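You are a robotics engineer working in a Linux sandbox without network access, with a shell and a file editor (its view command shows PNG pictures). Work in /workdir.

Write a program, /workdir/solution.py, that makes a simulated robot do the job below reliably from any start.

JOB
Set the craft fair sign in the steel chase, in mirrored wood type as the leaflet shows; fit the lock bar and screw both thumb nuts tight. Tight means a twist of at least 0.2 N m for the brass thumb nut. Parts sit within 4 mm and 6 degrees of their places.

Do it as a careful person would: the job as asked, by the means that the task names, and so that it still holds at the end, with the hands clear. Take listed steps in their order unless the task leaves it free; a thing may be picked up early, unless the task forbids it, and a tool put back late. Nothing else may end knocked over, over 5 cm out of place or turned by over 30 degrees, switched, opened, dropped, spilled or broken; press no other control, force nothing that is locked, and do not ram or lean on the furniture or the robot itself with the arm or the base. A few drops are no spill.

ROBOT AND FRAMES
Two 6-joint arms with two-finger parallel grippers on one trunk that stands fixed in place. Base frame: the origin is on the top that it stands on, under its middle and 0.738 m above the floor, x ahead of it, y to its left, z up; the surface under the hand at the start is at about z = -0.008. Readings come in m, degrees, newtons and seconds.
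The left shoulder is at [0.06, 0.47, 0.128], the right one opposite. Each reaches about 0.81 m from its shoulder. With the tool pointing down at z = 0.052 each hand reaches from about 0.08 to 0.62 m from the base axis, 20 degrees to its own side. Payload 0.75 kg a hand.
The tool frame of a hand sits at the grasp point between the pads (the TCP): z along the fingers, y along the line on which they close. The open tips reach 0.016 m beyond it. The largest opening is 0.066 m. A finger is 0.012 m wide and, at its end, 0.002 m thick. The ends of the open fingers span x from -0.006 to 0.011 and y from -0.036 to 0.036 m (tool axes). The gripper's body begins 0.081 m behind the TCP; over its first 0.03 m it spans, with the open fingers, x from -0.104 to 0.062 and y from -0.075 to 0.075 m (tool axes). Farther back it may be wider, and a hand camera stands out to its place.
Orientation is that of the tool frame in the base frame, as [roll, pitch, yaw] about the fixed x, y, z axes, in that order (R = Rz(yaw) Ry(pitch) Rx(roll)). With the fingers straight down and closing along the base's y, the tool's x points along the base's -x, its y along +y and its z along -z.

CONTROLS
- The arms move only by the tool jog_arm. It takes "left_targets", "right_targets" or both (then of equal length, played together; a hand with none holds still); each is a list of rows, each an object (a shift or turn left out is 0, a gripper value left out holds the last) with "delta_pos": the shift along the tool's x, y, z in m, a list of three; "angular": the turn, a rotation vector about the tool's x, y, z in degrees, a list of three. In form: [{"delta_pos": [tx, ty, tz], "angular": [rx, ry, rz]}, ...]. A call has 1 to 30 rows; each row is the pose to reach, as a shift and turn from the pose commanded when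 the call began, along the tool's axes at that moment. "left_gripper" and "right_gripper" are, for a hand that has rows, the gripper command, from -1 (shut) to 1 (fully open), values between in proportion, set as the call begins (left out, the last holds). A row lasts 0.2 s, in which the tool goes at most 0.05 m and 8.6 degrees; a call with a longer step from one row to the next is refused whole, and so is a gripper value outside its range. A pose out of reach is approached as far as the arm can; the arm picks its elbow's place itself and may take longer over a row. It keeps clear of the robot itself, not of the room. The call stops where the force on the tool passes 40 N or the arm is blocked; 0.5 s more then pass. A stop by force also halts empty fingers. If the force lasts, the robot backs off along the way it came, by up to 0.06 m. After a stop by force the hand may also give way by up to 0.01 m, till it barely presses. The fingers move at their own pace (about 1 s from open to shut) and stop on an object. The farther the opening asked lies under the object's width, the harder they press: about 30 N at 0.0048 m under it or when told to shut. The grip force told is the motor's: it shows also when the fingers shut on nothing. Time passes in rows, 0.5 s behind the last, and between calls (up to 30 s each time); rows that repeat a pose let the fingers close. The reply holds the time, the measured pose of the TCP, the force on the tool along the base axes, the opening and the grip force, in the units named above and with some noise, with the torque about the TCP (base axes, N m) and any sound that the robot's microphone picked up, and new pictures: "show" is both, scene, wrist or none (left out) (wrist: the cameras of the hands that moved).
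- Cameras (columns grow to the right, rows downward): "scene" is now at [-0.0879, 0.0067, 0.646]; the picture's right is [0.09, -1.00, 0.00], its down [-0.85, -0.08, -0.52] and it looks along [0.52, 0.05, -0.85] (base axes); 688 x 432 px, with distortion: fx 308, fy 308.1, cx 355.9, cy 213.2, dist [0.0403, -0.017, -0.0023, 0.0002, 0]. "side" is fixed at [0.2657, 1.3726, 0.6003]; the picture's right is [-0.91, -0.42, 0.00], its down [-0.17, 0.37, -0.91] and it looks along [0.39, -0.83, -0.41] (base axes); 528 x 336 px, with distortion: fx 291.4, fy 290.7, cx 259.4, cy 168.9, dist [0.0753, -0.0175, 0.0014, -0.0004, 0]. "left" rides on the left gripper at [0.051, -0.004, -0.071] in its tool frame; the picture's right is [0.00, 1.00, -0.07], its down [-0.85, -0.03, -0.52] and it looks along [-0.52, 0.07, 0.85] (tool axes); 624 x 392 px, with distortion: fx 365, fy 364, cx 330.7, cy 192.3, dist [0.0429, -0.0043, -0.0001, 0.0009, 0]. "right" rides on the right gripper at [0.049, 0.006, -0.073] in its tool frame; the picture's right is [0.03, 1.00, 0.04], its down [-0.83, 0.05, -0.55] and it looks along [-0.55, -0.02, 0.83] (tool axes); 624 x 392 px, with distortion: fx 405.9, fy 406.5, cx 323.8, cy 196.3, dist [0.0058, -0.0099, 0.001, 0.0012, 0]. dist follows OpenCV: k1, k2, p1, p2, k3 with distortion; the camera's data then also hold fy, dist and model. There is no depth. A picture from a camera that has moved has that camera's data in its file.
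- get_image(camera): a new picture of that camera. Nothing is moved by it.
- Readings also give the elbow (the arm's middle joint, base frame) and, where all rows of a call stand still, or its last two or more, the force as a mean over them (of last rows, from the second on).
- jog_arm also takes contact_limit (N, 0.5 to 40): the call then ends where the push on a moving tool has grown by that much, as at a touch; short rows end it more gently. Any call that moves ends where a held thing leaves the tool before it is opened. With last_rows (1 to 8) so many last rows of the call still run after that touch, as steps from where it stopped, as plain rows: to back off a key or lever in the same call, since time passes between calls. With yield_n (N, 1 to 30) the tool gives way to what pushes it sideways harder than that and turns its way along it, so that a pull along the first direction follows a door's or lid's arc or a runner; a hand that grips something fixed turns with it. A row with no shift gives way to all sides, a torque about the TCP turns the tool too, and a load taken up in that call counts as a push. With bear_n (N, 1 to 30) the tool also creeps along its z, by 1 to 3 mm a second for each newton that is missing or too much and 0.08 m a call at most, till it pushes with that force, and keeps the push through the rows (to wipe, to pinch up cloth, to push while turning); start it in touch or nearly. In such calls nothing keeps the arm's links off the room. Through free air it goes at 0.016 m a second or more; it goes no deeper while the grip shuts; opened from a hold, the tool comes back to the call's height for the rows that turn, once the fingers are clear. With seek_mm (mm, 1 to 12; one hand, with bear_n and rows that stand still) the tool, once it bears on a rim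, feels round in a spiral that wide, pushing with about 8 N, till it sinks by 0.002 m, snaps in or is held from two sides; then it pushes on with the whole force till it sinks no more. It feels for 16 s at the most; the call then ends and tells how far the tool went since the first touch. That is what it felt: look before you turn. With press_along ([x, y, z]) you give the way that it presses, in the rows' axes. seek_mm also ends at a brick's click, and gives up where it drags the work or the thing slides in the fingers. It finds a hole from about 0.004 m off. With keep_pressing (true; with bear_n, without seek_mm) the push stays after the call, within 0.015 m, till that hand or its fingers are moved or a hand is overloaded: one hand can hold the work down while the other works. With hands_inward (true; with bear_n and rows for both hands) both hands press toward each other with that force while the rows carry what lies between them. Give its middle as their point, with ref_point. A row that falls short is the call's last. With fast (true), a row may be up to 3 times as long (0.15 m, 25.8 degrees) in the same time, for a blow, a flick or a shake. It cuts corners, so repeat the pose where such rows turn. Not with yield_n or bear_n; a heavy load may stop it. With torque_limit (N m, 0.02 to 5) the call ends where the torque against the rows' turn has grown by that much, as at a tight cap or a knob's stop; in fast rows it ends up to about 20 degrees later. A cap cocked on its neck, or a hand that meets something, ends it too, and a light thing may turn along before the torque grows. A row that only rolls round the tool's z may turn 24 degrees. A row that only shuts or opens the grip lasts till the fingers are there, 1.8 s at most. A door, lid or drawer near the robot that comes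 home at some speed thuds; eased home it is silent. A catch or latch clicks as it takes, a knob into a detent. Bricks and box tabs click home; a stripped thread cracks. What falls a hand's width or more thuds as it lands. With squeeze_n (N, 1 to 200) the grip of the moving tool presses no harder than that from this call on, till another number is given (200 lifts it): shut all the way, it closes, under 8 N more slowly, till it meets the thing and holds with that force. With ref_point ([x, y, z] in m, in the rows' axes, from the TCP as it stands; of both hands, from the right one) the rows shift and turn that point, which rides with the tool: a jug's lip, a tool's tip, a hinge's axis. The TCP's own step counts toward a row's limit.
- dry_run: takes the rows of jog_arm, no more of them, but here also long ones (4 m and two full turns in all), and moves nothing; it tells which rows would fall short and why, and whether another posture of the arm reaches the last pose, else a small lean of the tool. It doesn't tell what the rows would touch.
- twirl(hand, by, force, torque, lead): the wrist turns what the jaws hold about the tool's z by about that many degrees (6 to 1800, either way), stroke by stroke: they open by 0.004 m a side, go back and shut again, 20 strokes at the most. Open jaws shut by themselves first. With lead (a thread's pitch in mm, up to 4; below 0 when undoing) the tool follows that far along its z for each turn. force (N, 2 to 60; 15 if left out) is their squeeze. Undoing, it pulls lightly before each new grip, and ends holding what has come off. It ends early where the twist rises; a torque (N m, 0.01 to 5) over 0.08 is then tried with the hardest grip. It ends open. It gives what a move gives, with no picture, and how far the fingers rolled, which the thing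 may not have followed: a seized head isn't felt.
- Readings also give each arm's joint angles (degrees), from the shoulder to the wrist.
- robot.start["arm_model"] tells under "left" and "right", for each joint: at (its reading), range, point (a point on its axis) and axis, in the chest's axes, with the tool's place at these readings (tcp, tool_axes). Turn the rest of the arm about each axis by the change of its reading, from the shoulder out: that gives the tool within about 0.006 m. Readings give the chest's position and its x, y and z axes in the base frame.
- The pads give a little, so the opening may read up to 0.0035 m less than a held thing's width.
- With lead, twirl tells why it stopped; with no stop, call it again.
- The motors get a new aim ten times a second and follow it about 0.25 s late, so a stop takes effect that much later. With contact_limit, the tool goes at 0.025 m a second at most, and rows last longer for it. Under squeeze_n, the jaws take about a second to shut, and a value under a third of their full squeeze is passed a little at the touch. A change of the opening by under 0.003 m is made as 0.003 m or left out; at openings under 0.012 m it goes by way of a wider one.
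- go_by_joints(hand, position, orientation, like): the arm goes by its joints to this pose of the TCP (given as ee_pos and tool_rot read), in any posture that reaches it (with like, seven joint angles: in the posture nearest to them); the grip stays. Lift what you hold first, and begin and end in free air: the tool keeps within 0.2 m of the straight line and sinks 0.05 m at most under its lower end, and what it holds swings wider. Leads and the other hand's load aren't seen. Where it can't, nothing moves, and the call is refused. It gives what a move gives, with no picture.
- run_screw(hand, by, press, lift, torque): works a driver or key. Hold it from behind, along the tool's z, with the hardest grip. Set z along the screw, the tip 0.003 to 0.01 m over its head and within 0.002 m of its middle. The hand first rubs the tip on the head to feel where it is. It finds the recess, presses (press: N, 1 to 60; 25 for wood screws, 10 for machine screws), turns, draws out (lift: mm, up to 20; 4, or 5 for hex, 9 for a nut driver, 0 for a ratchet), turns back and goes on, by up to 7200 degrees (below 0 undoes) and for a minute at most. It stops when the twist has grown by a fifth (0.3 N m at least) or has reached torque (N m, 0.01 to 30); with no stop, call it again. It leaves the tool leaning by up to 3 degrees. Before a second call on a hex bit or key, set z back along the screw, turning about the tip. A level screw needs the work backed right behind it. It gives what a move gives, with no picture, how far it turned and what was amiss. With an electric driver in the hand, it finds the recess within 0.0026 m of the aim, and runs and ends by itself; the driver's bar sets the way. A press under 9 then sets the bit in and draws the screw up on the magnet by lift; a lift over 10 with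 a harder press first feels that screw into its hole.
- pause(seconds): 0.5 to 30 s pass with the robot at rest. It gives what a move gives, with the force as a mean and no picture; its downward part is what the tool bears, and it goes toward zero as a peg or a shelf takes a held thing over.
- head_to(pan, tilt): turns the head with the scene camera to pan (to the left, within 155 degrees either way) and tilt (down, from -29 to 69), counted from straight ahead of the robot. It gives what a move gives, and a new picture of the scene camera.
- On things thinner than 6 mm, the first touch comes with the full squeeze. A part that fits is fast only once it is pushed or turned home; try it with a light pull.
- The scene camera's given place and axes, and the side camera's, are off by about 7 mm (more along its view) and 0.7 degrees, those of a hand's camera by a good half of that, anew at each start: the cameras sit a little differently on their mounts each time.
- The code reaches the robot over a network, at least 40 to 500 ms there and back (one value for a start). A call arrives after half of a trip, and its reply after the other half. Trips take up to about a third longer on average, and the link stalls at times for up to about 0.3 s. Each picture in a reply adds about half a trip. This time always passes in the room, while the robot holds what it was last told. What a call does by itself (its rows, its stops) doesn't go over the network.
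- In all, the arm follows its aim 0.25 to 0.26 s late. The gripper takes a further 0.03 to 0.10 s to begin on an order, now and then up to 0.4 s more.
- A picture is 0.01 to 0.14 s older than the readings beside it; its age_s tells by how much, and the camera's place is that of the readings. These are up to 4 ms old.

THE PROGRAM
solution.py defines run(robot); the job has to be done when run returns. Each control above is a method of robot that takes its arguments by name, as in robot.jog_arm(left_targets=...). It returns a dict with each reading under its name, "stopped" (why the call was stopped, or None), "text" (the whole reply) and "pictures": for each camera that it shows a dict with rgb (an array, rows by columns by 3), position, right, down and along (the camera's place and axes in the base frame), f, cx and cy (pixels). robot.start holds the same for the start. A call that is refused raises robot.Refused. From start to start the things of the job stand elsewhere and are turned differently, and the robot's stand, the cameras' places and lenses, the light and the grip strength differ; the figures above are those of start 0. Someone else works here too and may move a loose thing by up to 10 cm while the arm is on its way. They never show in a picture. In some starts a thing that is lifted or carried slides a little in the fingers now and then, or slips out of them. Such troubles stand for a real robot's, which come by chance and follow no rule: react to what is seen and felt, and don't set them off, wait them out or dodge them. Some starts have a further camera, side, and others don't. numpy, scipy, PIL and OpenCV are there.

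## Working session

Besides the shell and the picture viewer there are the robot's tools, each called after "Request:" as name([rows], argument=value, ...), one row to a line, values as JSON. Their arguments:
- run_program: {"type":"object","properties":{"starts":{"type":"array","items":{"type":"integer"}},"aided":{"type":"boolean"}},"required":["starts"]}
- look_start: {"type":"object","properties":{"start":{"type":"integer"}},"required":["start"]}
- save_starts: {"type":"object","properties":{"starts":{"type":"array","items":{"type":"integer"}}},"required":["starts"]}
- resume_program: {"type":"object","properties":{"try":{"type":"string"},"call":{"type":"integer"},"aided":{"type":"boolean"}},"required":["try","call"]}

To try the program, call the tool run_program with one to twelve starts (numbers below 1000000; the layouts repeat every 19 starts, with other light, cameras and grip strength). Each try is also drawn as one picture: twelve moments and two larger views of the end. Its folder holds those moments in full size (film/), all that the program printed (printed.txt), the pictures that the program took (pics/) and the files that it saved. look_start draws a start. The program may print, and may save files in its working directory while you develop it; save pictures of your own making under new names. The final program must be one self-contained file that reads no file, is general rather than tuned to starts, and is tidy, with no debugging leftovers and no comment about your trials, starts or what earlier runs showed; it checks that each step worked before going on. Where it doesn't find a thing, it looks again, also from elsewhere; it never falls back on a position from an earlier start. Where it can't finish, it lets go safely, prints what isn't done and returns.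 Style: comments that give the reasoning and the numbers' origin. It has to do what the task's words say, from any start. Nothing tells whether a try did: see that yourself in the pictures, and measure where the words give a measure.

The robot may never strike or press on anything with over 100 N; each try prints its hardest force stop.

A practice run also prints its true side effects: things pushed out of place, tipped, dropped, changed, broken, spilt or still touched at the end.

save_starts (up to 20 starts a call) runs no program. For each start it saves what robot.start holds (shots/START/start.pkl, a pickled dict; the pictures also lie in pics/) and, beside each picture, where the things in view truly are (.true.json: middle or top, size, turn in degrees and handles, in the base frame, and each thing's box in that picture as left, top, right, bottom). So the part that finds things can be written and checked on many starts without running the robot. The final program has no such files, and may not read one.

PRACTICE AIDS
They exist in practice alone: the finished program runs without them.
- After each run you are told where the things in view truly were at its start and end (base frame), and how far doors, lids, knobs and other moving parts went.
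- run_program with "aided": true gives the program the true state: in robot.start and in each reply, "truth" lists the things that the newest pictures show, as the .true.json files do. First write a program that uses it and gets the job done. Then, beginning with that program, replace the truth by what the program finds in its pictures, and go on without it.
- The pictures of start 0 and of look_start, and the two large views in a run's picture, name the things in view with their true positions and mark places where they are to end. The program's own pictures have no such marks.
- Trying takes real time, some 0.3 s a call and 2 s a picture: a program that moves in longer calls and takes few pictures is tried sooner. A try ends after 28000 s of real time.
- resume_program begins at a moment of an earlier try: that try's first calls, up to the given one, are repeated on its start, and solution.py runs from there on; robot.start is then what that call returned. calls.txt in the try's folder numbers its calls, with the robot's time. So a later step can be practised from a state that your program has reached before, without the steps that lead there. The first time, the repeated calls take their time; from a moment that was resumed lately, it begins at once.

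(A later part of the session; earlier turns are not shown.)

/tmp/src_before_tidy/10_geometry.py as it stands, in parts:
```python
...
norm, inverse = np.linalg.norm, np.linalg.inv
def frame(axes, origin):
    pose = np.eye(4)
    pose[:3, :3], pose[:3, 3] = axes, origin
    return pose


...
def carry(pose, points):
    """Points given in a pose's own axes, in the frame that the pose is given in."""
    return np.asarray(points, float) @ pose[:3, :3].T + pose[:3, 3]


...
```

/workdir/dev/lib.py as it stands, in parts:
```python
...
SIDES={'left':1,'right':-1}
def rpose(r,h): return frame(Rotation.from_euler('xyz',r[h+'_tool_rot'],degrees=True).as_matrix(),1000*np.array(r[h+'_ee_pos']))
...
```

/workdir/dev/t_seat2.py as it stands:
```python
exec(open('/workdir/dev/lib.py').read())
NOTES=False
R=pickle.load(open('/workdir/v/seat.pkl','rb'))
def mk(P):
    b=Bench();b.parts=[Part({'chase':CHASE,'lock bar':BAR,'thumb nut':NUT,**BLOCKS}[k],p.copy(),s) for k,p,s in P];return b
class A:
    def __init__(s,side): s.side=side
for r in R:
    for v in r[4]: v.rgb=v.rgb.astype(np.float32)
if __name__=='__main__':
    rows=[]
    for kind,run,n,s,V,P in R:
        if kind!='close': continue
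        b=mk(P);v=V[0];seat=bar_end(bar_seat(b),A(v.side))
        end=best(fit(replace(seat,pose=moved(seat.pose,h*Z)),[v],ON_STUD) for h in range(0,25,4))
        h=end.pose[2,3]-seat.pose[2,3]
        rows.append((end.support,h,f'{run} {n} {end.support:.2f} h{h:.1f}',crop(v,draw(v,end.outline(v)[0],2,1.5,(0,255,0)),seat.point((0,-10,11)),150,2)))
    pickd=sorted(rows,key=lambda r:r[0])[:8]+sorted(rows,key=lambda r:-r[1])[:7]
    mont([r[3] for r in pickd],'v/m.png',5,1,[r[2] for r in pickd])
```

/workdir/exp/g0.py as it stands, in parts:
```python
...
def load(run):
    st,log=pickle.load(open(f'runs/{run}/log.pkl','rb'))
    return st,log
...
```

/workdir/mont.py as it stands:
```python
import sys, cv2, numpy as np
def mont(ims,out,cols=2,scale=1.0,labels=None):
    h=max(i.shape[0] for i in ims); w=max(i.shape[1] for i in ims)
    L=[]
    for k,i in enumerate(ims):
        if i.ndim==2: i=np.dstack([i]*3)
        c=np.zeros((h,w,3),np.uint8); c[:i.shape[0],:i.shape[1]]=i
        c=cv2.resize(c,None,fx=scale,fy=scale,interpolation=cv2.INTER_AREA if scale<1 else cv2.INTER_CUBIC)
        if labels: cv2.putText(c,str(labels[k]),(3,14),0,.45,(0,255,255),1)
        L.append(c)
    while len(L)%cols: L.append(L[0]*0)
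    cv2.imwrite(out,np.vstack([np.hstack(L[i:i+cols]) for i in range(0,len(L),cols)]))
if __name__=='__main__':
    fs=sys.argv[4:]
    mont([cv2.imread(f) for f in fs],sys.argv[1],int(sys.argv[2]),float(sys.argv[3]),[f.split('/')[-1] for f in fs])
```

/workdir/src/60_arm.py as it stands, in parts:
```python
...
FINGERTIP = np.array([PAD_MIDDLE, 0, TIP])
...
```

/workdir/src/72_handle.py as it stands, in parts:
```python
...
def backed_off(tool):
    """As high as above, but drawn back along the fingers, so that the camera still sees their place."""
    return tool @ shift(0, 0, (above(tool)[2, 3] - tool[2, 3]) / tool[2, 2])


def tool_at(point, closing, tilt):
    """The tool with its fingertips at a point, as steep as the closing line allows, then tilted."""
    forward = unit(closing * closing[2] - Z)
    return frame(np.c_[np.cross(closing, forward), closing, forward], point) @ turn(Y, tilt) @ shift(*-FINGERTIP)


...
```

```bash
cd /workdir && cat src/70_shop.py src/72_handle.py
```

```text
# ------------------------------------------------------------------------------------------------
# Getting about and looking
# ------------------------------------------------------------------------------------------------

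# The first looks, in the base frame: a picture from OVERVIEW mm covers about this spacing.
OVERVIEW = 280
SURVEY = {"left": (540, 380, 220, 60), "right": (-110, -280)}
SURVEY_AHEAD = (150, 275, 400)
# The ray, in the camera's axes, on which a thing is well clear of the fingers and the picture's rim.
AIM = unit(np.array([0, -0.24, 1]))


class Shop:
    """The robot at the bench."""

    def __init__(self, robot):
        self.rig, self.bench = Rig(robot), Bench()
        self.arms = self.rig.arms
        self.parked = set()
        # The moves whose part is in the fingers.
        self.held = ()

    @staticmethod
    def parking(arm):
        """In the base frame: high before its own shoulder, out of the other arm's reach."""
        return shift(300, 420 * arm.side, 250) @ TOOL_DOWN

    @property
    def base(self):
        return self.arms[0].locator.base

    @property
    def last_spot(self):
        """Where the hand that is at work is."""
        return min((arm.pose[:3, 3] for arm in self.arms), key=lambda spot: spot[2])

    def park(self, arm):
        if arm not in self.parked:
            self.move(arm, arm.locator.base @ self.parking(arm))
            self.parked.add(arm)

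    def move(self, arm, tool, opening=None):
        """Takes a hand through free air, by the flattest path that has room."""
        arm.regain_command()
        goal, choices = arm.joints_for(tool), []
        for bulge in ((0, 0), (0, 25), (50, 25), (0, 60), (100, 60)):
            path = arm.swing(goal, *bulge)
            poses = (arm.locator.true_pose(arm.linkage.tool(joints)) for joints in path)
            rooms = [self.bench.room(arm, pose, arm.opening) for pose in poses]
            choices.append((min(rooms), path))
            if min(rooms) > min(22, rooms[0] - 2, rooms[-1] - 2):
                break
        self.parked.discard(arm)
        return arm.follow(max(choices, key=lambda choice: choice[0])[1], opening=opening)

    def travel(self, arm, tool, opening=None):
        """Like move, with the other arm out of the way."""
        for other in self.arms:
            if other is not arm:
                self.park(other)
        return self.move(arm, tool, opening)

    def look_at(self, point, distance=OVERVIEW, arms=None, toward_eye=Z):
        """Brings a camera to where it sees a point from about a direction; gives the arm, if any can."""
        choices = []
        for arm, yaw, pitch in itertools.product(arms or self.arms, range(0, 360, 15), range(-30, 31, 10)):
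            tool = turn(Z, yaw) @ TOOL_DOWN @ turn(Y, pitch)
            tool[:3, 3] = point - carry(tool @ arm.locator.mount, distance * AIM)
            joints, camera = arm.rough_joints(tool), tool @ arm.locator.mount
            if joint_room(joints) > 0:
                # Off the wanted direction is bad, and so is a long way or a view off the grid.
                beyond = camera[:3, 3] + camera[:3, 2] * camera[2, 3] / max(0.1, -camera[2, 2])
                cost = max(10, angle(camera[:3, 3] - point, toward_eye)) + abs(joints - arm.joints).max() / 25
                cost += np.maximum(abs(beyond[:2]) - BOARD + 60, 0).sum() / 8 + 6 * (arm in self.parked)
                choices.append((cost + 5 * abs(np.sin(yaw * DEGREE)), arm, tool))
        for _, arm, tool in sorted(choices, key=lambda choice: choice[0]):
            if self.bench.room(arm, tool, FULL_OPENING) > 20:
                self.travel(arm, tool, FULL_OPENING)
                return arm
        return None

    def look_round(self, part):
        """Pictures of a part from close by: from behind its face, from the side and from before it."""
        before = unit(part.pose[:3, 2] * (1, 1, 0) + 0.01 * X)
        sides = -before, np.cross(Z, before), before
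        arms = (self.look_at(part.middle, 200, toward_eye=Z + 0.6 * side) for side in sides)
        return [arm.look() for arm in arms if arm]

    def overview(self, arm):
        """Pictures of an arm's side of the bench. The first ones also calibrate its camera."""
        places = [(x, y, 10) for column, y in enumerate(SURVEY[arm.name]) for x in SURVEY_AHEAD[::(-1) ** column]]
        for aside in (0, 70, -70):
            views = [arm.picture() for place in carry(arm.locator.base, places)
                     if self.look_at(place + aside * Y, arms=[arm])]
            if arm.locator.calibrate(views):
                return views
        raise Stuck("the work board was not found")

    def survey(self):
        """Parks the hands, looks over the bench and finds the chase and all else that shows."""
        for arm in 2 * self.arms:
            if not arm.in_step:
                arm.command = self.parking(arm)
                arm.regain_command()
                self.parked.add(arm)
        for arm in self.arms:
            if arm.locator.mount is None:
                arm.locator.mount = arm.picture().camera
        views = [view for arm in self.arms for view in self.overview(arm)]
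        bench = self.bench
        chase = self.search(find_chase, np.zeros(3), views)
        if not chase:
            raise Stuck("the chase was not found")
        # If the chase has been moved, what was in it has gone along.
        inside = bench.move_chase(chase.pose) if bench.of(CHASE) else [chase]
        bench.parts, bench.misses = list(inside), []
        if not bench.of(BAR):
            bench.parts += filter(None, [find_bar(views, chase.scale)])
        bench.note_small_parts(views, self.base)
        self.search(lambda _: len(bench.blocks) >= len(LINE), np.zeros(3), views)
        note('survey', bench.scale, ''.join(b.shape.sign for b in bench.blocks), len(bench.of(NUT)), len(bench.of(BAR)))  #DEV

    def search(self, find, around, views=()):
        """Looks at ever more of the bench, outward from a spot, till find gives something for the views."""
        views = list(views)
        cells = BENCH.reshape(-1, 3)
        unseen = (surroundings(cells + 20 * Z, self.base) > 5) & (abs(cells[:, :2]) < BOARD + 100).all(axis=1)
        unseen = unseen.reshape(ON_BOARD.shape)
        fresh = views
        while True:
            for view in fresh:
                unseen &= cv2.erode(from_above(view, view.free, 15)[1].astype(np.uint8), disc(25)) == 0
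            found = find(views)
            if found or not unseen.any():
                return found
            spots = BENCH[unseen]
            nearest = spots[norm(spots - around, axis=1).argmin()]
            unseen &= norm(BENCH - nearest, axis=2) > 40
            arm = self.look_at(spots[norm(spots - nearest, axis=1) < 70].mean(axis=0) + 15 * Z)
            fresh = [arm.look()] if arm else []
            views = views + fresh
            note('search', nearest)  #DEV
            if fresh and self.bench.of(CHASE):
                self.bench.note_small_parts(views[-6:], self.base)
# ------------------------------------------------------------------------------------------------
# Taking parts and putting them down
# ------------------------------------------------------------------------------------------------

# Tilted by more than this, the gripper's body would come down to the bench.
MOST_TILT = 38
# These get the hand past a neighbour or a joint's limit where it needn't turn a part over.
SMALL_TILTS = (0, 10, -10, 20, -20)


@dataclass(eq=False)
class Move:
    """A way to take a part: the tool's pose and the part's width there, and the part's pose to be.

    If that is in the chase, the chase is given too.
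    """

    arm: Arm
    part: Part
    tool: np.ndarray
    width: float
    target: np.ndarray = None
    chase: Part = None

    def __post_init__(self):
        # The part's pose in the tool frame: as planned at first, later as seen.
        self.grip = inverse(self.tool) @ self.part.pose
        self.seat = self.chase and inverse(self.chase.pose) @ self.target
        self.opening = self.width + 12

    def there(self, offset=0):
        """The tool's pose that holds the part at its target, or shifted from it."""
        return moved(self.target, offset) @ inverse(self.grip)

    @property
    def error(self):
        """How far the held part is from its target."""
        return gap(self.target, self.arm.pose @ self.grip)[:3]

    @property
    def holds(self):
        # The pads give by up to 3.5 mm.
        return -4.5 < self.arm.opening - self.width < 1.5

    def possible(self, bench, tool, ignore=()):
        poses = tool, above(tool), backed_off(tool)
        return all(bench.reachable(self.arm, pose, self.opening, [self.part, *ignore], 0.5) for pose in poses)

    @property
    def cost(self):
        """Tilt is bad, and so are joints near their limits and, a little, a long way to the part."""
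        joints = [self.arm.rough_joints(tool) for tool in (self.tool, self.there())]
        cramped = max(0, 12 - min(map(joint_room, joints)))
        return angle(self.tool[:3, 2], -Z) + cramped + abs(joints[0] - self.arm.joints).max() / 60


def above(tool, least=42):
    """Lifted to where a held part passes 10 mm or more over the type and the studs."""
    return moved(tool, max(least, 76 - tool[2, 3]) * Z)


def backed_off(tool):
    """As high as above, but drawn back along the fingers, so that the camera still sees their place."""
    return tool @ shift(0, 0, (above(tool)[2, 3] - tool[2, 3]) / tool[2, 2])


def tool_at(point, closing, tilt):
    """The tool with its fingertips at a point, as steep as the closing line allows, then tilted."""
    forward = unit(closing * closing[2] - Z)
    return frame(np.c_[np.cross(closing, forward), closing, forward], point) @ turn(Y, tilt) @ shift(*-FINGERTIP)


def resting(part, axes, spot):
    """The part with these axes on the bench, its middle over a spot."""
    posed = replace(part, pose=frame(axes, 0))
    return replace(part, pose=frame(axes, spot - (*posed.middle[:2], posed.body()[:, 2].min())))


def toppled(part):
    """The part as it will lie on the board when it is let go."""
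    axes = part.pose[:3, :3].T
    up = axes[2] if part.lean < part.shape.rights_itself else max((*axes, *-axes), key=lambda axis: axis[2])
    return resting(part, aligned(part.pose, up, Z)[:3, :3], part.middle * (1, 1, 0))


def free_spots(bench, part):
    spots = lattice(np.r_[30 - BOARD, 0], np.r_[BOARD - 30, 0], 15)
    return spots[np.min([other.distance(spots + 5 * Z) for other in bench.parts if other is not part], axis=0) > 40]


def lies_free(bench, part):
    body = part.body(20)
    return (abs(body[:, :2]) < BOARD).all() and all(other.distance(body).min() > 15 for other in bench.parts)


def rightings(bench, arms, part):
    """Ways to take a part, the easiest first, each with the axes at which to let go of it.

    A part that lies face down gets as far as its side. One that is hemmed in beside the board may
    have to be lifted onto the board as it lies.
    """
    ways = []
    tilts = np.linspace(-MOST_TILT, MOST_TILT, 7)
    # The fingertips reach just past the part's middle, but in the chase they stay above the rail.
    depth = -3 if bench.chase.distance(part.middle) < 15 else 2
    for arm, (line, width), flip, tilt in itertools.product(arms, part.shape.grips, (1, -1), tilts):
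        closing = flip * part.pose[:3, :3] @ line
        if abs(closing[2]) > 0.75:
            continue
        move = Move(arm, part, tool_at(part.middle, closing, tilt) @ shift(0, 0, depth), part.scale * width)
        if not move.possible(bench, move.tool):
            continue
        if part.lean > 60 and ground(part.middle) < 0:
            ways.append((1000 + abs(tilt), move, part.pose[:3, :3]))
        back, across = -move.tool[:3, 2], np.cross(closing, part.pose[:3, 2])
        for up in (across, -across) if part.lean > 120 else (part.pose[:3, 2],):
            short = max(0, angle(back, up) - MOST_TILT - 0.5)
            if short < part.shape.rights_itself:
                up = spin(unit(np.cross(up, back)) * short * DEGREE) @ up
                cost = max(angle(back, Z), angle(back, up)) + 2 * short + replace(move, target=part.pose).cost / 2
                ways.append((cost, move, aligned(part.pose, up, Z)[:3, :3]))
    return [way[1:] for way in sorted(ways, key=lambda way: way[0])]


def staging_move(shop, part, goal, onward):
    """A way to put a part down face up on a free spot, from where onward has a move for it.

    That rights a part that leans or lies on its side, and hands one over to the other arm.
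    """
    bench, spots = shop.bench, free_spots(shop.bench, part)
    fetcher = min(shop.arms, key=lambda arm: arm.stretch(goal))
    rest = copy.copy(bench)
    rest.strike(part)
    for move, axes in rightings(bench, shop.arms, part):
        # A good spot is near the way, and from 250 to 510 mm before the shoulders of both arms.
        costs = norm(spots - goal, axis=1) + 1.2 * norm(spots - part.middle, axis=1)
        costs += sum(np.maximum(abs(arm.stretch(spots) - 380) - 130, 0) ** 2 / 8 for arm in (move.arm, fetcher))
        for yaw, spot in itertools.product(sorted(range(-180, 180, 30), key=abs), spots[np.argsort(costs)[:48:3]]):
            lain = resting(part, spin(Z * yaw * DEGREE) @ axes, spot)
            move.target = lain.pose
            fits = lies_free(rest, lain) and move.possible(rest, move.there())
            if fits and (lain.lean > 60 or onward(rest, toppled(lain))):
                return move
    raise Stuck(f"no hand can take the {part.shape.name} where it lies")


def look_closer(shop, part):
    """From afar, how a small part leans or lies can't be told for sure. Gives it as seen from close by."""
    if part.lean < 8 or part.shape is BAR:
        return part
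    views = shop.look_round(part)
    shop.bench.strike(part)
    shop.bench.note_small_parts(views, shop.base)
    return next((other for other in shop.bench.of(part.shape) if norm(other.middle - part.middle) < 20), None)


def approach(shop, part, plan):
    """Brings a hand over a part and gives the move planned from a close look; None if it is gone."""
    move = plan()
    for attempt in range(4):
        arm, before = move.arm, copy.copy(part)
        note('move', part.shape.name, part.middle.round(), round(part.lean), arm.name, bool(move.chase), move.target[:3, 3].round(), 'tilt', round(angle(move.tool[:3, 2], -Z)), round(angle(move.there()[:3, 2], -Z)))  #DEV
        shop.travel(arm, backed_off(move.tool), FULL_OPENING)
        view = arm.look()
        if shop.bench.chase.distance(part.middle) < 20:
            shop.bench.recheck_chase(view)
        if not shop.bench.recheck(part, view):
            note('  GONE')  #DEV
            return None
        if attempt and max(apart(before.pose, part.pose)) < 3:
            # Of two ways that are about as good, each may seem the better one from the other's place.
            move.tool = moved(move.tool, (part.middle - before.middle) * (1, 1, 0))
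            return move
        move = plan()
        if move.arm is arm and max(apart(arm.pose, backed_off(move.tool))) < 16:
            return move
    return None


def take(shop, *moves):
    """Grips a part with one hand or both; False, with the hands lifted again, if that fails."""
    rig, arms = shop.rig, [move.arm for move in moves]
    rig.grip(arms, moves[0].opening)
    down = rig.glide({move.arm: [move.tool @ shift(0, 0, -18), move.tool] for move in moves})
    note('  down', *[six(gap(m.tool, m.arm.pose))[:3] for m in moves])  #DEV
    # A hand that stays some mm short has come down on something.
    if down and all(gap(move.tool, move.arm.pose)[2] < 4 for move in moves):
        rig.settle({move.arm: move.tool for move in moves}, 1.2, under=4)
        rig.grip(arms, 0)
        note('  shut', *[f'{m.arm.opening - m.width:.1f} {six(gap(m.tool, m.arm.pose))[:3]} {rig.reply[m.arm.name + "_grasp_force"]}' for m in moves])  #DEV
        if all(move.holds for move in moves):
            shop.held = moves
            return True
    note('  MISSED')  #DEV
    shop.bench.misses += [move.tool for move in moves]
    let_go(shop, *moves)
    return False


def let_go(shop, *moves):
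    shop.held = ()
    shop.rig.grip([move.arm for move in moves], max(move.opening for move in moves))
    shop.rig.glide({move.arm: [backed_off(move.arm.pose)] for move in moves}, 8)


def check_grip(shop, move):
    """Measures the part in the fingers, and the chase in the same picture; False if it isn't held."""
    if not move.holds:
        note('  SLIPPED OUT', move.arm.opening)  #DEV
        return False
    if move.part.shape is BAR:
        # Held by its middle it shows just two edges, which don't tell how far away it is.
        return True
    view = move.arm.look()
    held = seen_again(replace(move.part, pose=move.arm.pose @ move.grip), view)
    note('  held', held and six(gap(move.grip, inverse(move.arm.pose) @ held.pose)), held and held.support)  #DEV
    if not held:
        # To put it on a free spot, the planned grip is good enough.
        return not move.chase
    move.part.pose, move.grip = held.pose, inverse(move.arm.pose) @ held.pose
    if move.chase:
        shop.bench.recheck_chase(view, move.part)
        move.target = move.chase.pose @ move.seat
    return True


def bring(shop, move):
    """Carries the gripped part to above its target; False if it got out of hand on the way."""
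    shop.bench.strike(move.part)
    lifted = move.arm.glide(above(move.tool), pace=8) and move.holds
    return lifted and shop.travel(move.arm, above(move.there())) and check_grip(shop, move)


def slip_on(shop, moves, rise, depth):
    """Lowers each hand's hole by depth over its stud, whose top is rise above the move's target.

    The studs' chamfer takes up 1 mm. Under pressure the soft joints would jump by more than that,
    so a part that lands on a stud's top is lifted again for a new aim.
    """
    rig = shop.rig
    for attempt in range(12):
        rig.glide({move.arm: [move.there((rise + 3.5) * Z)] for move in moves}, 4)
        if not all(check_grip(shop, move) for move in moves):
            return False
        # From the fourth try on the aim spirals outward, in case the pictures mislead.
        aside = 0.4 * np.sqrt(max(0, attempt - 2)) * turn(Z, 137 * attempt)[:3, 0]
        rig.settle({move.arm: move.there(aside + (rise + 2) * Z) for move in moves}, 0.45)
        note('  over stud', *[m.error - rise * Z for m in moves])  #DEV
        rig.glide({move.arm: [moved(move.arm.pose, aside + (rise - depth) * Z - move.error)] for move in moves}, 2)
        note('  on stud', *[m.error - rise * Z for m in moves])  #DEV
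        # A part that was pushed up in the fingers would pass for one that sank.
        if not all(check_grip(shop, move) for move in moves if move.error[2] < rise - 2.3):
            return False
        moves = [move for move in moves if move.error[2] > rise - 2.3 or norm(move.error[:2]) > 3]
        if not moves:
            return True
    return False


def release(shop, move):
    """Lets go of a part at its target and looks where it has come to lie; gives the picture.

    The bar and a block whose sign wasn't read take more than one picture, so they are sought anew.
    """
    let_go(shop, move)
    part, view = move.part, move.arm.look()
    part.pose = move.target
    if move.chase:
        shop.bench.recheck_chase(view, part)
    else:
        part.pose = toppled(part).pose
    if not part.unread and part.shape is not BAR:
        shop.bench.recheck(part, view)
    note('  placed', part in shop.bench.parts, six(gap(move.target, part.pose)))  #DEV
    return view


def stage(shop, move):
    if take(shop, move) and bring(shop, move):
        # A leaning part has to touch the board, or it slides off the lower finger and tips the wrong way.
        move.arm.glide(move.there(-2 * Z), pace=4)
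        release(shop, move)


def fetch(shop, part, goal, direct):
    """Grips a part for the move that direct gives for it, and gives that move.

    If there is none, the part is put down where there will be one, and None is given.
    """
    move = approach(shop, part, lambda: direct(shop.bench, part) or staging_move(shop, part, goal, direct))
    if move and not move.chase:
        stage(shop, move)
    return move if move and move.chase and take(shop, move) else None


def set_down_poses(bench, move):
    """The tool's poses that hold a part, turned as it is, just over a free spot; the nearest first."""
    spots, hand = free_spots(bench, move.part), move.arm.pose
    for height, spot in itertools.product((2, 6, 12), spots[np.argsort(norm(spots - hand[:3, 3], axis=1))[:120]]):
        lain = resting(move.part, (hand @ move.grip)[:3, :3], spot + height * Z)
        if lies_free(bench, lain) and move.possible(bench, lain.pose @ inverse(move.grip)):
            yield lain.pose @ inverse(move.grip)


def put_away(shop):
    """Frees the hands after a move that failed. What is still in them is let go just over the bench."""
    moves, bench = shop.held, shop.bench
    if not moves:
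        return
    note('  PUT AWAY', [m.arm.opening for m in moves])  #DEV
    for move in moves:
        bench.strike(move.part)
    if moves[0].part.shape is NUT and norm(moves[0].error) < 3:
        # Its thread may have taken, and would lift the chase.
        let_go(shop, *moves)
        return
    shop.rig.glide({move.arm: [above(move.arm.pose, 0)] for move in moves})
    if all(move.arm.opening < 6 for move in moves):
        shop.held = ()
        return
    if len(moves) == 2:
        shop.rig.glide({move.arm: [above(move.tool), moved(move.tool, 2 * Z)] for move in moves})
    else:
        tool = next(set_down_poses(bench, moves[0]), moves[0].tool)
        shop.travel(moves[0].arm, above(tool))
        moves[0].arm.glide(tool, pace=4)
    let_go(shop, *moves)
```

```bash
cd /workdir && cat src/75_type.py src/85_nuts.py src/90_run.py dev/rec.py
```

```text
# ------------------------------------------------------------------------------------------------
# Setting the type
# ------------------------------------------------------------------------------------------------

# A block is taken by its ends, with the fingertips this high up it: in the chase they are then
# 3.4 mm above the rail.
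SETTING_GRIP = 13
# A hand stops up to 2 mm off its aim. So a block comes down this far from the rail and from its
# neighbour, and is then pushed as far beyond them; the arm gives by a mm for each newton.
PLAY = 3.5


def setting_move(bench, arms, block, index):
    """The best way to take a block straight to its place in the line, if there is one."""
    if block.lean > 8:
        return None
    moves = []
    for arm, flip, tilt, way in itertools.product(arms, (1, -1), SMALL_TILTS, block.shape.ways):
        tool = tool_at(block.point((SETTING_GRIP + abs(tilt) / 20) * Z), flip * block.pose[:3, 1], tilt)
        moves.append(Move(arm, block, tool, block.scale * BLOCK_LENGTH, bench.place(index) @ turn(Z, way), bench.chase))
    if bench.block_in(index) is block:
        moves = [move for move in moves if apart(block.pose, move.target)[1] < 90]
    # With the camera over the free end of the line, the block shows better.
    moves.sort(key=lambda move: move.cost + (move.there()[:3, 0] @ bench.chase.pose[:3, 1] > 0))
    line = bench.line
    return next((move for move in moves
                 if move.possible(bench, move.tool, line) and move.possible(bench, move.there(), line)), None)


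def over_place(bench, move, *offset):
    """The tool's pose for the block at an offset in the chase's axes, the fingers clear of the rail."""
    tips = carry(move.there(), hand_points(round(move.width))[0])[:, 2].min()
    return move.there(bench.chase.pose[:3, :3] @ offset + max(0, bench.scale * RAIL_TOP + 1.5 - tips - offset[2]) * Z)


def lower_block(shop, move, index):
    """Lowers the held block into the chase; False if it comes down on something."""
    arm, bench = move.arm, shop.bench
    pose = functools.partial(over_place, bench, move)
    neighbour = bench.block_in(index - 1) if index else None
    along = -PLAY + (min(0, bench.off_place(neighbour, index - 1)[1]) if neighbour else 0)
    arm.glide(pose(-PLAY, along, BLOCK_TOP + 5))
    shop.rig.settle({arm: pose(-PLAY, along, BLOCK_TOP + 5)}, 1.2, 3, 3)
    if index == len(LINE) - 1:
        # The last gap has under 3 mm of play. Still above the end block, the block presses the
        # line together, and then slides down along its neighbour. An arm gives way round its
        # shoulder: the left one would drag the line 2 mm off the rail, so it aims that much nearer.
        height = RAIL_TOP - PLATE_TOP + 3.5
        arm.glide(pose(-PLAY, along, height), pose(2 * (arm.side > 0) - PLAY, PLAY, height), pace=2.5)
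        along = 0.5
    arm.glide(pose(-PLAY, along, 2), pace=3)
    note('  low', move.error @ bench.chase.pose[:3, :3])  #DEV
    return move.holds and gap(pose(-PLAY, along, 2), arm.pose)[2] < 3.5


def push_home(shop, move, index):
    """Slides the held block against its neighbour, then against the rail, and sets it down."""
    pose = functools.partial(over_place, shop.bench, move)
    # Pressed together, the line creeps off the rail, so that is done only to close a gap.
    along = 1 if index < len(LINE) - 1 else -1.3
    closing = [pose(-1, PLAY, 1.5)] if along > 0 and move.error @ move.chase.pose[:3, 1] < -2 else []
    move.arm.glide(*closing, pose(PLAY, along, 1.5), pose(PLAY, along, -0.5), pace=2.5)
    note('  home', move.error @ shop.bench.chase.pose[:3, :3], shop.rig.reply[move.arm.name + '_ft_force'])  #DEV


def snug(bench, index):
    """Whether a place has its block, with no corner in the way of the bar, which has 1.3 mm to spare."""
    block = bench.block_in(index)
    if not block:
        return False
    toward_rail, along, _, degrees = bench.off_place(block, index)
    return abs(toward_rail) + block.shape.width / 2 * degrees * DEGREE < 1.1 and along > -3.5 and degrees < 3


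def in_the_way(bench, block, index):
    """What lies where a block has to come down, if anything does."""
    landing = replace(block, pose=moved(bench.place(index), bench.chase.pose[:3, :3] @ (-PLAY, -PLAY, 0)))
    others = (part for part in bench.parts if part not in (bench.chase, block, *bench.line[:index]))
    return next((part for part in others if part.distance(landing.body(6)).min() < 1), None)


def check_place(shop, index, views):
    """Measures the block in a place of the line. If the views don't show it there, it gets a look of its own."""
    bench = shop.bench
    if not bench.note_in_line(index, views) and (view := look_at_place(shop, index)):
        if not bench.note_in_line(index, [view]) and (block := bench.block_in(index)):
            bench.recheck(block, view)


def look_at_place(shop, index):
    arm = shop.look_at(shop.bench.chase.point(slot(index) + BLOCK_TOP * Z), 190)
    return arm and arm.look()


def set_block(shop, index):
    """Takes the next step toward having a place of the line filled."""
    bench = shop.bench
    shape, place = BLOCKS[LINE[index]], bench.place(index)[:3, 3]

    def loose(_views=()):
        line = bench.line
        return [block for block in bench.of(shape) if block not in line]

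    block = standing = bench.block_in(index)
    if not standing:
        # Of two like letters, a dropped one has to be found first: it may lie in the way.
        shop.search(lambda views: len(bench.of(shape)) >= LINE.count(shape.sign) and loose(), shop.last_spot)
        if not loose():
            raise Stuck(f"the {shape.name} was not found")
        block = min(loose(), key=lambda block: norm(block.middle - place))
        if obstacle := in_the_way(bench, block, index):
            note('IN THE WAY', obstacle.shape.name)  #DEV
            obstacle = look_closer(shop, obstacle)
            move = obstacle and approach(shop, obstacle, lambda: staging_move(shop, obstacle, place, lambda *_: True))
            if move:
                stage(shop, move)
            return
    block = look_closer(shop, block)
    move = block and fetch(shop, block, place, lambda on, part: setting_move(on, shop.arms, part, index))
    if move and (bench.block_in(index) is block or bring(shop, move) and lower_block(shop, move, index)):
        push_home(shop, move, index)
        view = release(shop, move)
        for near, neighbour in enumerate(bench.line):
            if near == index or index - 2 <= near < index and neighbour and readings(neighbour, [view]):
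                check_place(shop, near, [view])
        note('  off', index, *[bench.off_place(b, k) for k, b in enumerate(bench.line) if b and index - 2 <= k <= index])  #DEV


def inspect_line(shop):
    """Measures the chase and each block of the line once more; later work may have pushed them."""
    bench = shop.bench
    views = list(filter(None, [look_at_place(shop, index) for index in (1, 4, 8)]))
    bench.refind_chase(views)
    for index in range(len(LINE)):
        check_place(shop, index, views)
    note('inspected', *[b and bench.off_place(b, k) for k, b in enumerate(bench.line)])  #DEV


def set_line(shop):
    inspected = False
    for _ in range(60):
        index = next((index for index in range(len(LINE)) if not snug(shop.bench, index)), None)
        if index is not None:
            set_block(shop, index)
            put_away(shop)
        elif inspected:
            return
        else:
            inspect_line(shop)
        inspected = index is None
    raise Stuck("the type would not go into the chase")
# ------------------------------------------------------------------------------------------------
# Screwing on the thumb nuts
# ------------------------------------------------------------------------------------------------

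# The fingertips are this high up the nut, which is knurled from 4 mm up.
NUT_GRIP = 5
# The nut drops this far over the stud before its thread takes. From there it has some seven turns
# to go, of a mm each.
THREAD_START = 4.2
# In fingers that slip round the nut, the opening rises and falls by a mm every so many degrees.
RIDGE = 30
# Degrees of a stroke that runs the nut down (the hand rolls from -175 to 175) and of a tightening pull.
STROKE, PULL = 300, 45
# The twist is read from the wrist's motor, with up to 0.09 N m of friction and 0.04 of noise in it.
# So a nut is turned to FIRM if the fingers hold that much, and at TIGHT it has the 0.2 N m asked for.
FIRM, TIGHT = 0.42, 0.33


def nut_tool(nut, yaw):
    """The tool on a nut. The nut has to be on the tool's axis, about which it will turn."""
    return shift(*nut.pose[:3, 3]) @ shift(0, 0, NUT_GRIP + TIP) @ turn(Z, yaw) @ TOOL_DOWN


def nut_move(bench, arms, nut, side):
    """The best way to take a nut straight onto a stud, if there is one."""
    if nut.lean > 8:
        return None
    # Over the stud the camera is to be on the inner side, from where it sees the end of the chase.
    inward = -side * bench.chase.pose[:3, 1]
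    upright, moves = aligned(nut.pose, nut.pose[:3, 2], Z)[:3, :3], []
    for arm, yaw in itertools.product(arms, range(0, 360, 20)):
        axes = spin(Z * (np.arctan2(inward[1], inward[0]) + (180 - yaw) * DEGREE)) @ upright
        target = frame(axes, bench.stud_top(side) - THREAD_START * Z)
        moves.append(Move(arm, nut, nut_tool(nut, yaw), nut.scale * NUT_WIDTH, target, bench.chase))
    moves.sort(key=lambda move: move.cost)
    return next((move for move in moves
                 if move.possible(bench, move.tool) and move.possible(bench, move.there())), None)


def put_nut_on(shop, side):
    """Takes the next step toward having a nut on a stud."""
    bench, top = shop.bench, shop.bench.stud_top(side)

    def loose(_views=()):
        likeliest = sorted(bench.of(NUT), key=lambda nut: nut.support)[-2:]
        return [nut for nut in likeliest if not bench.sits_on(nut, -side)]

    if not shop.search(loose, shop.last_spot):
        raise Stuck("a thumb nut was not found")
    if bench.nut_on(side):
        return
    nearer = min(loose(), key=lambda nut: norm(nut.middle - top) - norm(nut.middle - bench.stud_top(-side)))
    nut = look_closer(shop, nearer)
    move = nut and fetch(shop, nut, top, lambda on, part: nut_move(on, shop.arms, part, side))
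    if move and bring(shop, move) and slip_on(shop, [move], THREAD_START, THREAD_START):
        release(shop, move)


def roll(arm, degrees, step, **options):
    """Rolls the hand by up to step degrees a row; False if it is stopped."""
    count = int(abs(degrees) / step) + 1
    return arm.rig.jog({arm: [arm.command @ turn(Z, degrees * (row + 1) / count) for row in range(count)]}, **options)


def pull_tight(move):
    """Turns the gripped nut about its own axis till it is firm or the fingers slip, by PULL at most.

    Slipping pads ride up on the knurl's ridges, which parts the fingers, and then roll off the nut.
    They hold best just before that, and a fifth more if the turn is slow. Gives the greatest twist
    that was read and the degrees turned.
    """
    arm = move.arm
    # Half of the arm's sag bears on the nut with some 6 N, so that the chase doesn't turn along.
    arm.rig.jog({arm: [nudge(arm.command, gap(arm.command, arm.reading) / 2)]})
    axis = shift(*carry(inverse(move.tool), move.part.middle))
    start, narrowest, most = (arm.pose @ axis)[:2, 3], arm.opening, 0
    for degrees in range(3, PULL + 1, 3):
        turned = arm.rig.jog({arm: [arm.command @ axis @ turn(Z, row / 10) @ inverse(axis) for row in range(1, 31)]})
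        most, narrowest = max(most, arm.rig.reply[f"{arm.name}_moment"][2]), min(narrowest, arm.opening)
        note('  twist', arm.rig.reply[f"{arm.name}_moment"][2], 'lag', 0.152 * abs(arm.linkage.joints(arm.command)[5] - arm.joints[5]), (arm.pose @ axis)[:2, 3] - start, arm.opening)  #DEV
        slips = arm.opening > narrowest + 0.45 or norm((arm.pose @ axis)[:2, 3] - start) > 2
        if not turned or most >= FIRM or slips:
            break
    return most, degrees


def screw_down(shop, side):
    """Runs the nut on a stud down, stroke by stroke, and tightens it; True if it is tight."""
    rig, bench, nut = shop.rig, shop.bench, shop.bench.nut_on(side)
    arm = min(shop.arms, key=lambda arm: arm.stretch(nut.middle))
    wound_back = STROKE / 2 + arm.linkage.sense * arm.joints_for(nut_tool(nut, 0))[5]
    move = Move(arm, nut, nut_tool(nut, wound_back), nut.scale * NUT_WIDTH)
    shop.travel(arm, above(move.tool), move.opening)

    def nut_seen():
        view = arm.look()
        bench.recheck_chase(view)
        return bench.recheck(nut, view) and bench.sits_on(nut, side)

    if not nut_seen():
        return False
    arm.glide(nut_tool(nut, wound_back), pace=4)
    bears, ahead, twists = False, 0, []
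    for _ in range(20):
        before = copy.copy(nut)
        if not nut_seen():
            # From so close too little of the chase shows. The next look from above decides.
            bench.note(before)
            break
        height = nut.pose[2, 3] - bench.scale * (PLATE_TOP + BAR_TOP)
        note('  nut', nut.pose[:2, 3] - bench.stud_top(side)[:2], height, nut.lean, [t['yaw'] for t in rig.reply.get('truth', []) if 'nut' in t['name']])  #DEV
        bears = bears and height < 2.5
        # The middle of the pads, which hold best there, is not on the axis of the hand.
        move.tool = nut_tool(nut, wound_back - ahead) @ shift(-PAD_MIDDLE, 0, 0) if bears else nut_tool(nut, wound_back)
        rig.settle({arm: move.tool}, 0.8, 2, 3)
        rig.grip([arm], 0)
        if not move.holds:
            break
        if bears:
            twist, degrees = pull_tight(move)
            twists.append(twist)
            # Even a weak grip draws the nut some 4 degrees tighter with each pull.
            if twist >= FIRM or len(twists) > 3 and max(twists) >= TIGHT:
                break
            # A nut that turned along lightly needs more strokes. Else the next pull starts half a
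            # ridge before the place where the pads slipped.
            bears, ahead = twist > 0.2 or degrees < PULL, (ahead + degrees - RIDGE / 2) % RIDGE
        else:
            # A light push makes the thread take.
            arm.follow([arm.joints_for(moved(arm.pose, -1.5 * Z))])
            bears = not roll(arm, STROKE, 10.1, torque_limit=0.12)
            note('  stroke', arm.joints[5], rig.reply[f"{arm.name}_moment"][2], rig.reply[f"{arm.name}_ft_force"], six(gap(move.tool, arm.pose))[:3])  #DEV
        rig.grip([arm], move.opening)
        # The push and the thread take the fingertips down to where they could swing into the bar.
        if (sunk := gap(arm.pose, move.tool)[2]) > 1.5:
            arm.follow([arm.joints_for(moved(arm.pose, sunk * Z))])
        if not roll(arm, -STROKE / 2 - arm.linkage.sense * arm.joints[5], 23):
            break
    let_go(shop, move)
    return max(twists, default=0) >= TIGHT


def screw_nut(shop, side):
    for _ in range(12):
        if shop.bench.nut_on(side):
            tight = screw_down(shop, side)
            # The twist may have turned the chase.
            inspect_line(shop)
            if tight:
                return
        else:
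            put_nut_on(shop, side)
            if shop.held:
                put_away(shop)
                inspect_line(shop)
    raise Stuck("a thumb nut would not go on tight")
# ------------------------------------------------------------------------------------------------
# The job
# ------------------------------------------------------------------------------------------------


def lock_up(shop, tight):
    """Does all that is still to be done, in the leaflet's order. Tight lists the finished studs."""
    for attempt in itertools.count():
        if bar_fitted(shop.bench):
            break
        if attempt == 7:
            raise Stuck("the lock bar would not go on the studs")
        # A bar that didn't go on may have pushed the type, so that is looked over before each try.
        set_line(shop)
        fit_bar(shop)
        put_away(shop)
    for side in (1, -1):
        if side not in tight:
            screw_nut(shop, side)
            tight.append(side)
    if not all(shop.bench.line):
        raise Stuck("a block is not seen in its place behind the lock bar")


def work(shop, tight):
    """What seems impossible may be down to a mistaken look, so it gets two fresh starts."""
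    for fresh_starts in (2, 1, 0):
        try:
            shop.survey()
            return lock_up(shop, tight)
        except Stuck as trouble:
            note('STUCK', trouble)  #DEV
            if not fresh_starts:
                raise trouble
            put_away(shop)


def run(robot):
    shop, tight = Shop(robot), []
    try:
        work(shop, tight)
        print("The sign is set, the lock bar is on and both thumb nuts are tight.")
    except (Stuck, robot.Refused) as trouble:
        bench = shop.bench
        placed, bar = (sum(map(bool, bench.line)), bar_fitted(bench)) if bench.of(CHASE) else (0, False)
        print(f"Not done: {trouble}. {len(LINE) - placed} of {len(LINE)} blocks are not set, "
              f"the lock bar is {'on' if bar else 'not on'}, and {2 - len(tight)} of 2 thumb nuts are not tight.")
    with contextlib.suppress(robot.Refused):
        put_away(shop)
        for arm in shop.arms:
            shop.park(arm)
# ---- development only: records every call for offline replay
import pickle as _pickle, traceback as _traceback, time as _time
np.set_printoptions(precision=2,suppress=True,linewidth=200)
_SHOP=[];_init=Shop.__init__
def _i2(s,r): _init(s,r);_SHOP[:]=[s]
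Shop.__init__=_i2
def snapshot(shop):
    return ([(getattr(p.shape,'sign',p.shape.name),p.pose.copy(),p.scale,p.support) for p in shop.bench.parts],
            [(a.locator.state.copy(),copy.copy(a.locator.covariance),a.locator.mount,a.locator.last_reading) for a in shop.arms],
            [(a.command,a.in_step,a in shop.parked) for a in shop.arms])
class Recorder:
    def __init__(s,robot):
        s.robot=robot;s.start=robot.start;s.Refused=robot.Refused;s.f=open('rec.pkl','wb');s.n=0;s.put('start',{},robot.start)
    def put(s,name,kw,r):
        if isinstance(r,dict):
            r=dict(r);r['pictures']={k:{**p,'rgb':cv2.imencode('.png',p['rgb'])[1]} for k,p in (r.get('pictures') or {}).items() if k in('left','right')}
            r['snap']=snapshot(_SHOP[0]) if _SHOP else None
        _pickle.dump((name,kw,r),s.f);s.f.flush()
    def __getattr__(s,name):
        def f(**kw):
            s.n+=1
            if s.n>globals().get('CALL_LIMIT',1100): raise _Enough
            try: r=getattr(s.robot,name)(**kw)
            except s.robot.Refused as e: s.put(name,kw,str(e));note('REFUSED',name,str(e)[:200]);raise
            s.put(name,kw,r);s.t=r.get('time',0)
            extra=[l for l in r['text'].split('\n') if not l.startswith(('time','left_','right_','chest','head pan','left joints','right joints','picture','image','stops so far'))]
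            if r.get('stopped') or extra: note('  >',name,' / '.join(extra)[:600] or r['stopped'])
            return r
        return f
class _Enough(BaseException): pass
_REC=[];_LOG=[]
def note(*a):
    _LOG[0].write(f'{_REC[0].n} '+' '.join('%.2f'%x if isinstance(x,float) else str(x) for x in a)+'\n');_LOG[0].flush()
def six(d): return np.round(np.r_[d[:3],d[3:6]/DEGREE],2)
def recorded(main):
    def run(robot):
        _REC[:]=[Recorder(robot)];_LOG[:]=[open('notes.txt','w')];t=_time.time()
        try: main(_REC[0])
        except _Enough: print('call limit')
        except Exception: note(_traceback.format_exc());raise
        finally:
            if _SHOP: _pickle.dump(snapshot(_SHOP[0]),open('last.pkl','wb'))
            note('end: sim',_REC[0].__dict__.get('t'),'real',_time.time()-t,'cpu',_time.process_time())
    return run
def restore(shop,snap,cmds=None):
    b=shop.bench
    for k,pose,sc,su in snap[0]:
        b.parts.append(Part({'chase':CHASE,'lock bar':BAR,'thumb nut':NUT,**BLOCKS}[k],pose.copy(),sc,su))
    for a,l in zip(shop.arms,snap[1]): a.locator.state,a.locator.covariance,a.locator.mount,a.locator.last_reading=copy.deepcopy(l);a.locator.calibrated=True
    for a,(c,i,p) in zip(shop.arms,cmds or snap[2]):
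        a.command,a.in_step=c,i
        if p: shop.parked.add(a)
run=recorded(run)
```

```bash
cd /workdir && ls runs/034_start1007/pics | grep png | sed -n 40,75p | tr '\n' ' '; python3 mont.py v/m.png 2 1 runs/034_start1007/pics/152_right.png runs/034_start1007/pics/155_right.png runs/034_start1007/pics/159_right.png runs/034_start1007/pics/560_right.png
```

```text
114_left.png 123_left.png 130_left.png 133_left.png 140_left.png 147_left.png 152_right.png 155_right.png 159_right.png 162_right.png 166_right.png 169_right.png 173_right.png 176_right.png 180_right.png 183_right.png 185_right.png 189_right.png 192_right.png 196_right.png 199_right.png 202_right.png 206_right.png 208_right.png 211_right.png 215_right.png 218_right.png 221_right.png 225_right.png 228_right.png 231_right.png 235_right.png 238_right.png 241_right.png 245_right.png 248_right.png 
```

View /workdir/v/m.png

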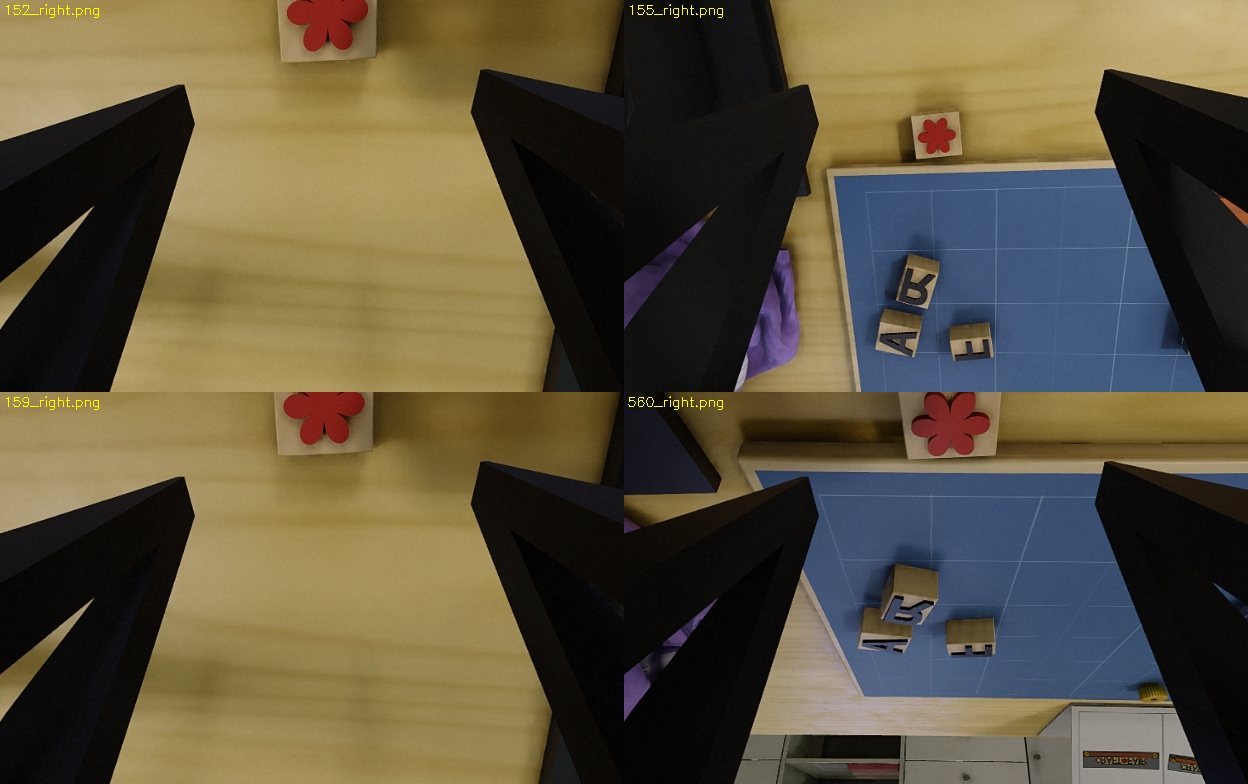

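```bash
cd /workdir && cat > dev/t_rim.py <<'E'
exec(open('/workdir/dev/lib.py').read())
import json
rows=[]
def add(tag,p,reading):
    axes = Rotation.from_matrix(np.c_[p["right"], p["down"], p["along"]]).as_matrix()
    m=inverse(reading)@frame(axes,1000*np.array(p['position']))
    fy,cy=p.get('fy',p['f']),p['cy']
    out=[]
    for g in (0,-12):
        tool=tool_at(np.array([0,0,g+13.]),Y,0); cam=backed_off(tool)@m
        P=np.array([[0,0,g+22.],[-15.6,0,g+19.5],[15.6,0,g+19.5]])
        l=carry(inverse(cam),P); r=l[:,1]/l[:,2]*fy+cy
        out+=[l[0,1]/l[0,2],r.min(),r.max()]
    l=carry(inverse(m),FINGERTIP); 
    rows.append([fy,cy,cy/fy,*m[:3,3],np.degrees(np.arctan2(-m[0,2],m[2,2])),l[1]/l[2]*fy+cy,*out])
for f in sorted(glob.glob('/workdir/shots/*/start.pkl')):
    s=pickle.load(open(f,'rb'))
    for h in SIDES: add(f,s['pictures'][h],rpose(s,h))
for d in sorted(glob.glob('/workdir/runs/028_*')):
    s=pickle.load(open(d+'/rec.pkl','rb'))[2]
    for h in SIDES: add(d,s['pictures'][h],rpose(s,h))
rows=np.array(rows);print(len(rows));print('fy cy cy/fy x y z pitch tiprow | board: y top bottom | table')
for q in (0,5,25,50,75,95,100): print(q,np.percentile(rows,q,axis=0))
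E
python3 dev/t_rim.py; cat runs/034_start1007/pics/152_right.json
```

```text
104
fy cy cy/fy x y z pitch tiprow | board: y top bottom | table
0 [319.7  184.2    0.47  44.01  -9.97 -74.82  30.18  94.39  -0.37 -16.52  81.03  -0.41 -25.83  66.85]
5 [329.07 186.63   0.48  44.32  -9.14 -74.36  30.78 112.25  -0.36   2.19 100.    -0.39  -6.87  86.29]
25 [347.27 191.7    0.5   48.17  -4.84 -71.64  31.85 146.64  -0.29  42.92 130.39  -0.32  33.75 116.47]
50 [366.3  196.5    0.53  50.22  -0.16 -70.03  34.45 158.3   -0.24  60.47 144.25  -0.27  52.14 130.99]
75 [385.62 200.25   0.57  52.79   4.87 -68.43  37.17 175.6   -0.2   78.83 158.8   -0.23  70.6  146.3 ]
95 [405.79 206.99   0.6   55.02   9.29 -66.56  39.49 193.61  -0.15  98.47 177.    -0.19  89.77 163.94]
100 [412.   207.8    0.62  57.73   9.67 -66.01  40.04 208.75  -0.14 116.06 190.67  -0.17 107.39 177.94]
{"position": [0.124, -0.2717, 0.1601], "right": [-0.1216, -0.9925, -0.012], "down": [-0.9228, 0.1085, 0.3696], "along": [-0.3655, 0.056, -0.9291], "f": 404.7, "cx": 306.7, "cy": 202.1, "fy": 405.7, "dist": [0.0386, -0.0048, 0.0011, 0.0001, 0], "model": "radial", "age_s": 0.026}
```

```bash
cd /workdir && cat dev/t_seat4.py; ls -la v/seat.pkl; cat dev/t_seat.py 2>/dev/null | head -40
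```

```text
__name__='x';exec(open('/workdir/dev/t_seat2.py').read())
O={'close':[],'before':[]}
for kind,run,n,s,V,P in R:
    if kind=='after': continue
    b=mk(P)
    for v in V:
      for side in ([v.side] if kind=='close' else (1,-1)):
        end=bar_end(bar_seat(b),A(side));top=end.point(lattice((-7,-25,BAR_TOP),(7,12,BAR_TOP),3));sh=v.shows(top)
        if sh.mean()>.3: t=v.at(v.tint,top)[sh,0];O[kind].append((np.mean(t<-.28),np.median(t)))
for k,o in O.items(): o=np.array(o);print(k,len(o),np.sort(o[:,0])[[0,1,2,3,-4,-3,-2,-1]],np.sort(o[:,1])[[0,1,2,3,-4,-3,-2,-1]])
-rw-r--r-- 1 agent agent 440979808 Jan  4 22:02 v/seat.pkl
exec(open('/workdir/dev/lib.py').read())
NOTES=False
from multiprocessing import Pool
def one(d):
    run=os.path.basename(d);L=[l.split() for l in open(d+'/notes.txt',errors='ignore')]
    ns=[(int(l[0]),float(l[-1])) for l in L if len(l)>2 and l[1]=='seated']
    ins=[int(l[0]) for l in L if len(l)>2 and l[1]=='whole']
    if not ns: return []
    at=replay(run);out=[]
    def slim(v):
        v.shop=None;v.side=v.arm.side;v.arm=None;v.rgb=v.rgb.astype(np.uint8);v.__dict__.pop('tint',None);return v
    def parts(b): return [(getattr(p.shape,'sign',p.shape.name),p.pose,p.scale) for p in b.parts]
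    for n,s in ns:
        v=at(n);b=v.bench;b.recheck_chase(v,bar_seat(b));v.bench=None
        out.append(('close',run,n,s,[slim(v)],parts(b)))
    for n in ins:
        V=[at(k) for k in [c for c in at.calls if c<=n][-3:]]
        for v in V: v.bench=None
        out.append(('before' if n<ns[0][0] else 'after',run,n,0,[slim(v) for v in V],parts(at.shop(n,n+1).bench)))
    return out
if __name__=='__main__':
    with Pool(4) as p: R=sum(p.map(one,sorted(glob.glob('/workdir/runs/02[5678]_*')+glob.glob('/workdir/runs/032_*'))),[])
    pickle.dump(R,open('/workdir/v/seat.pkl','wb'));print(len(R))
```

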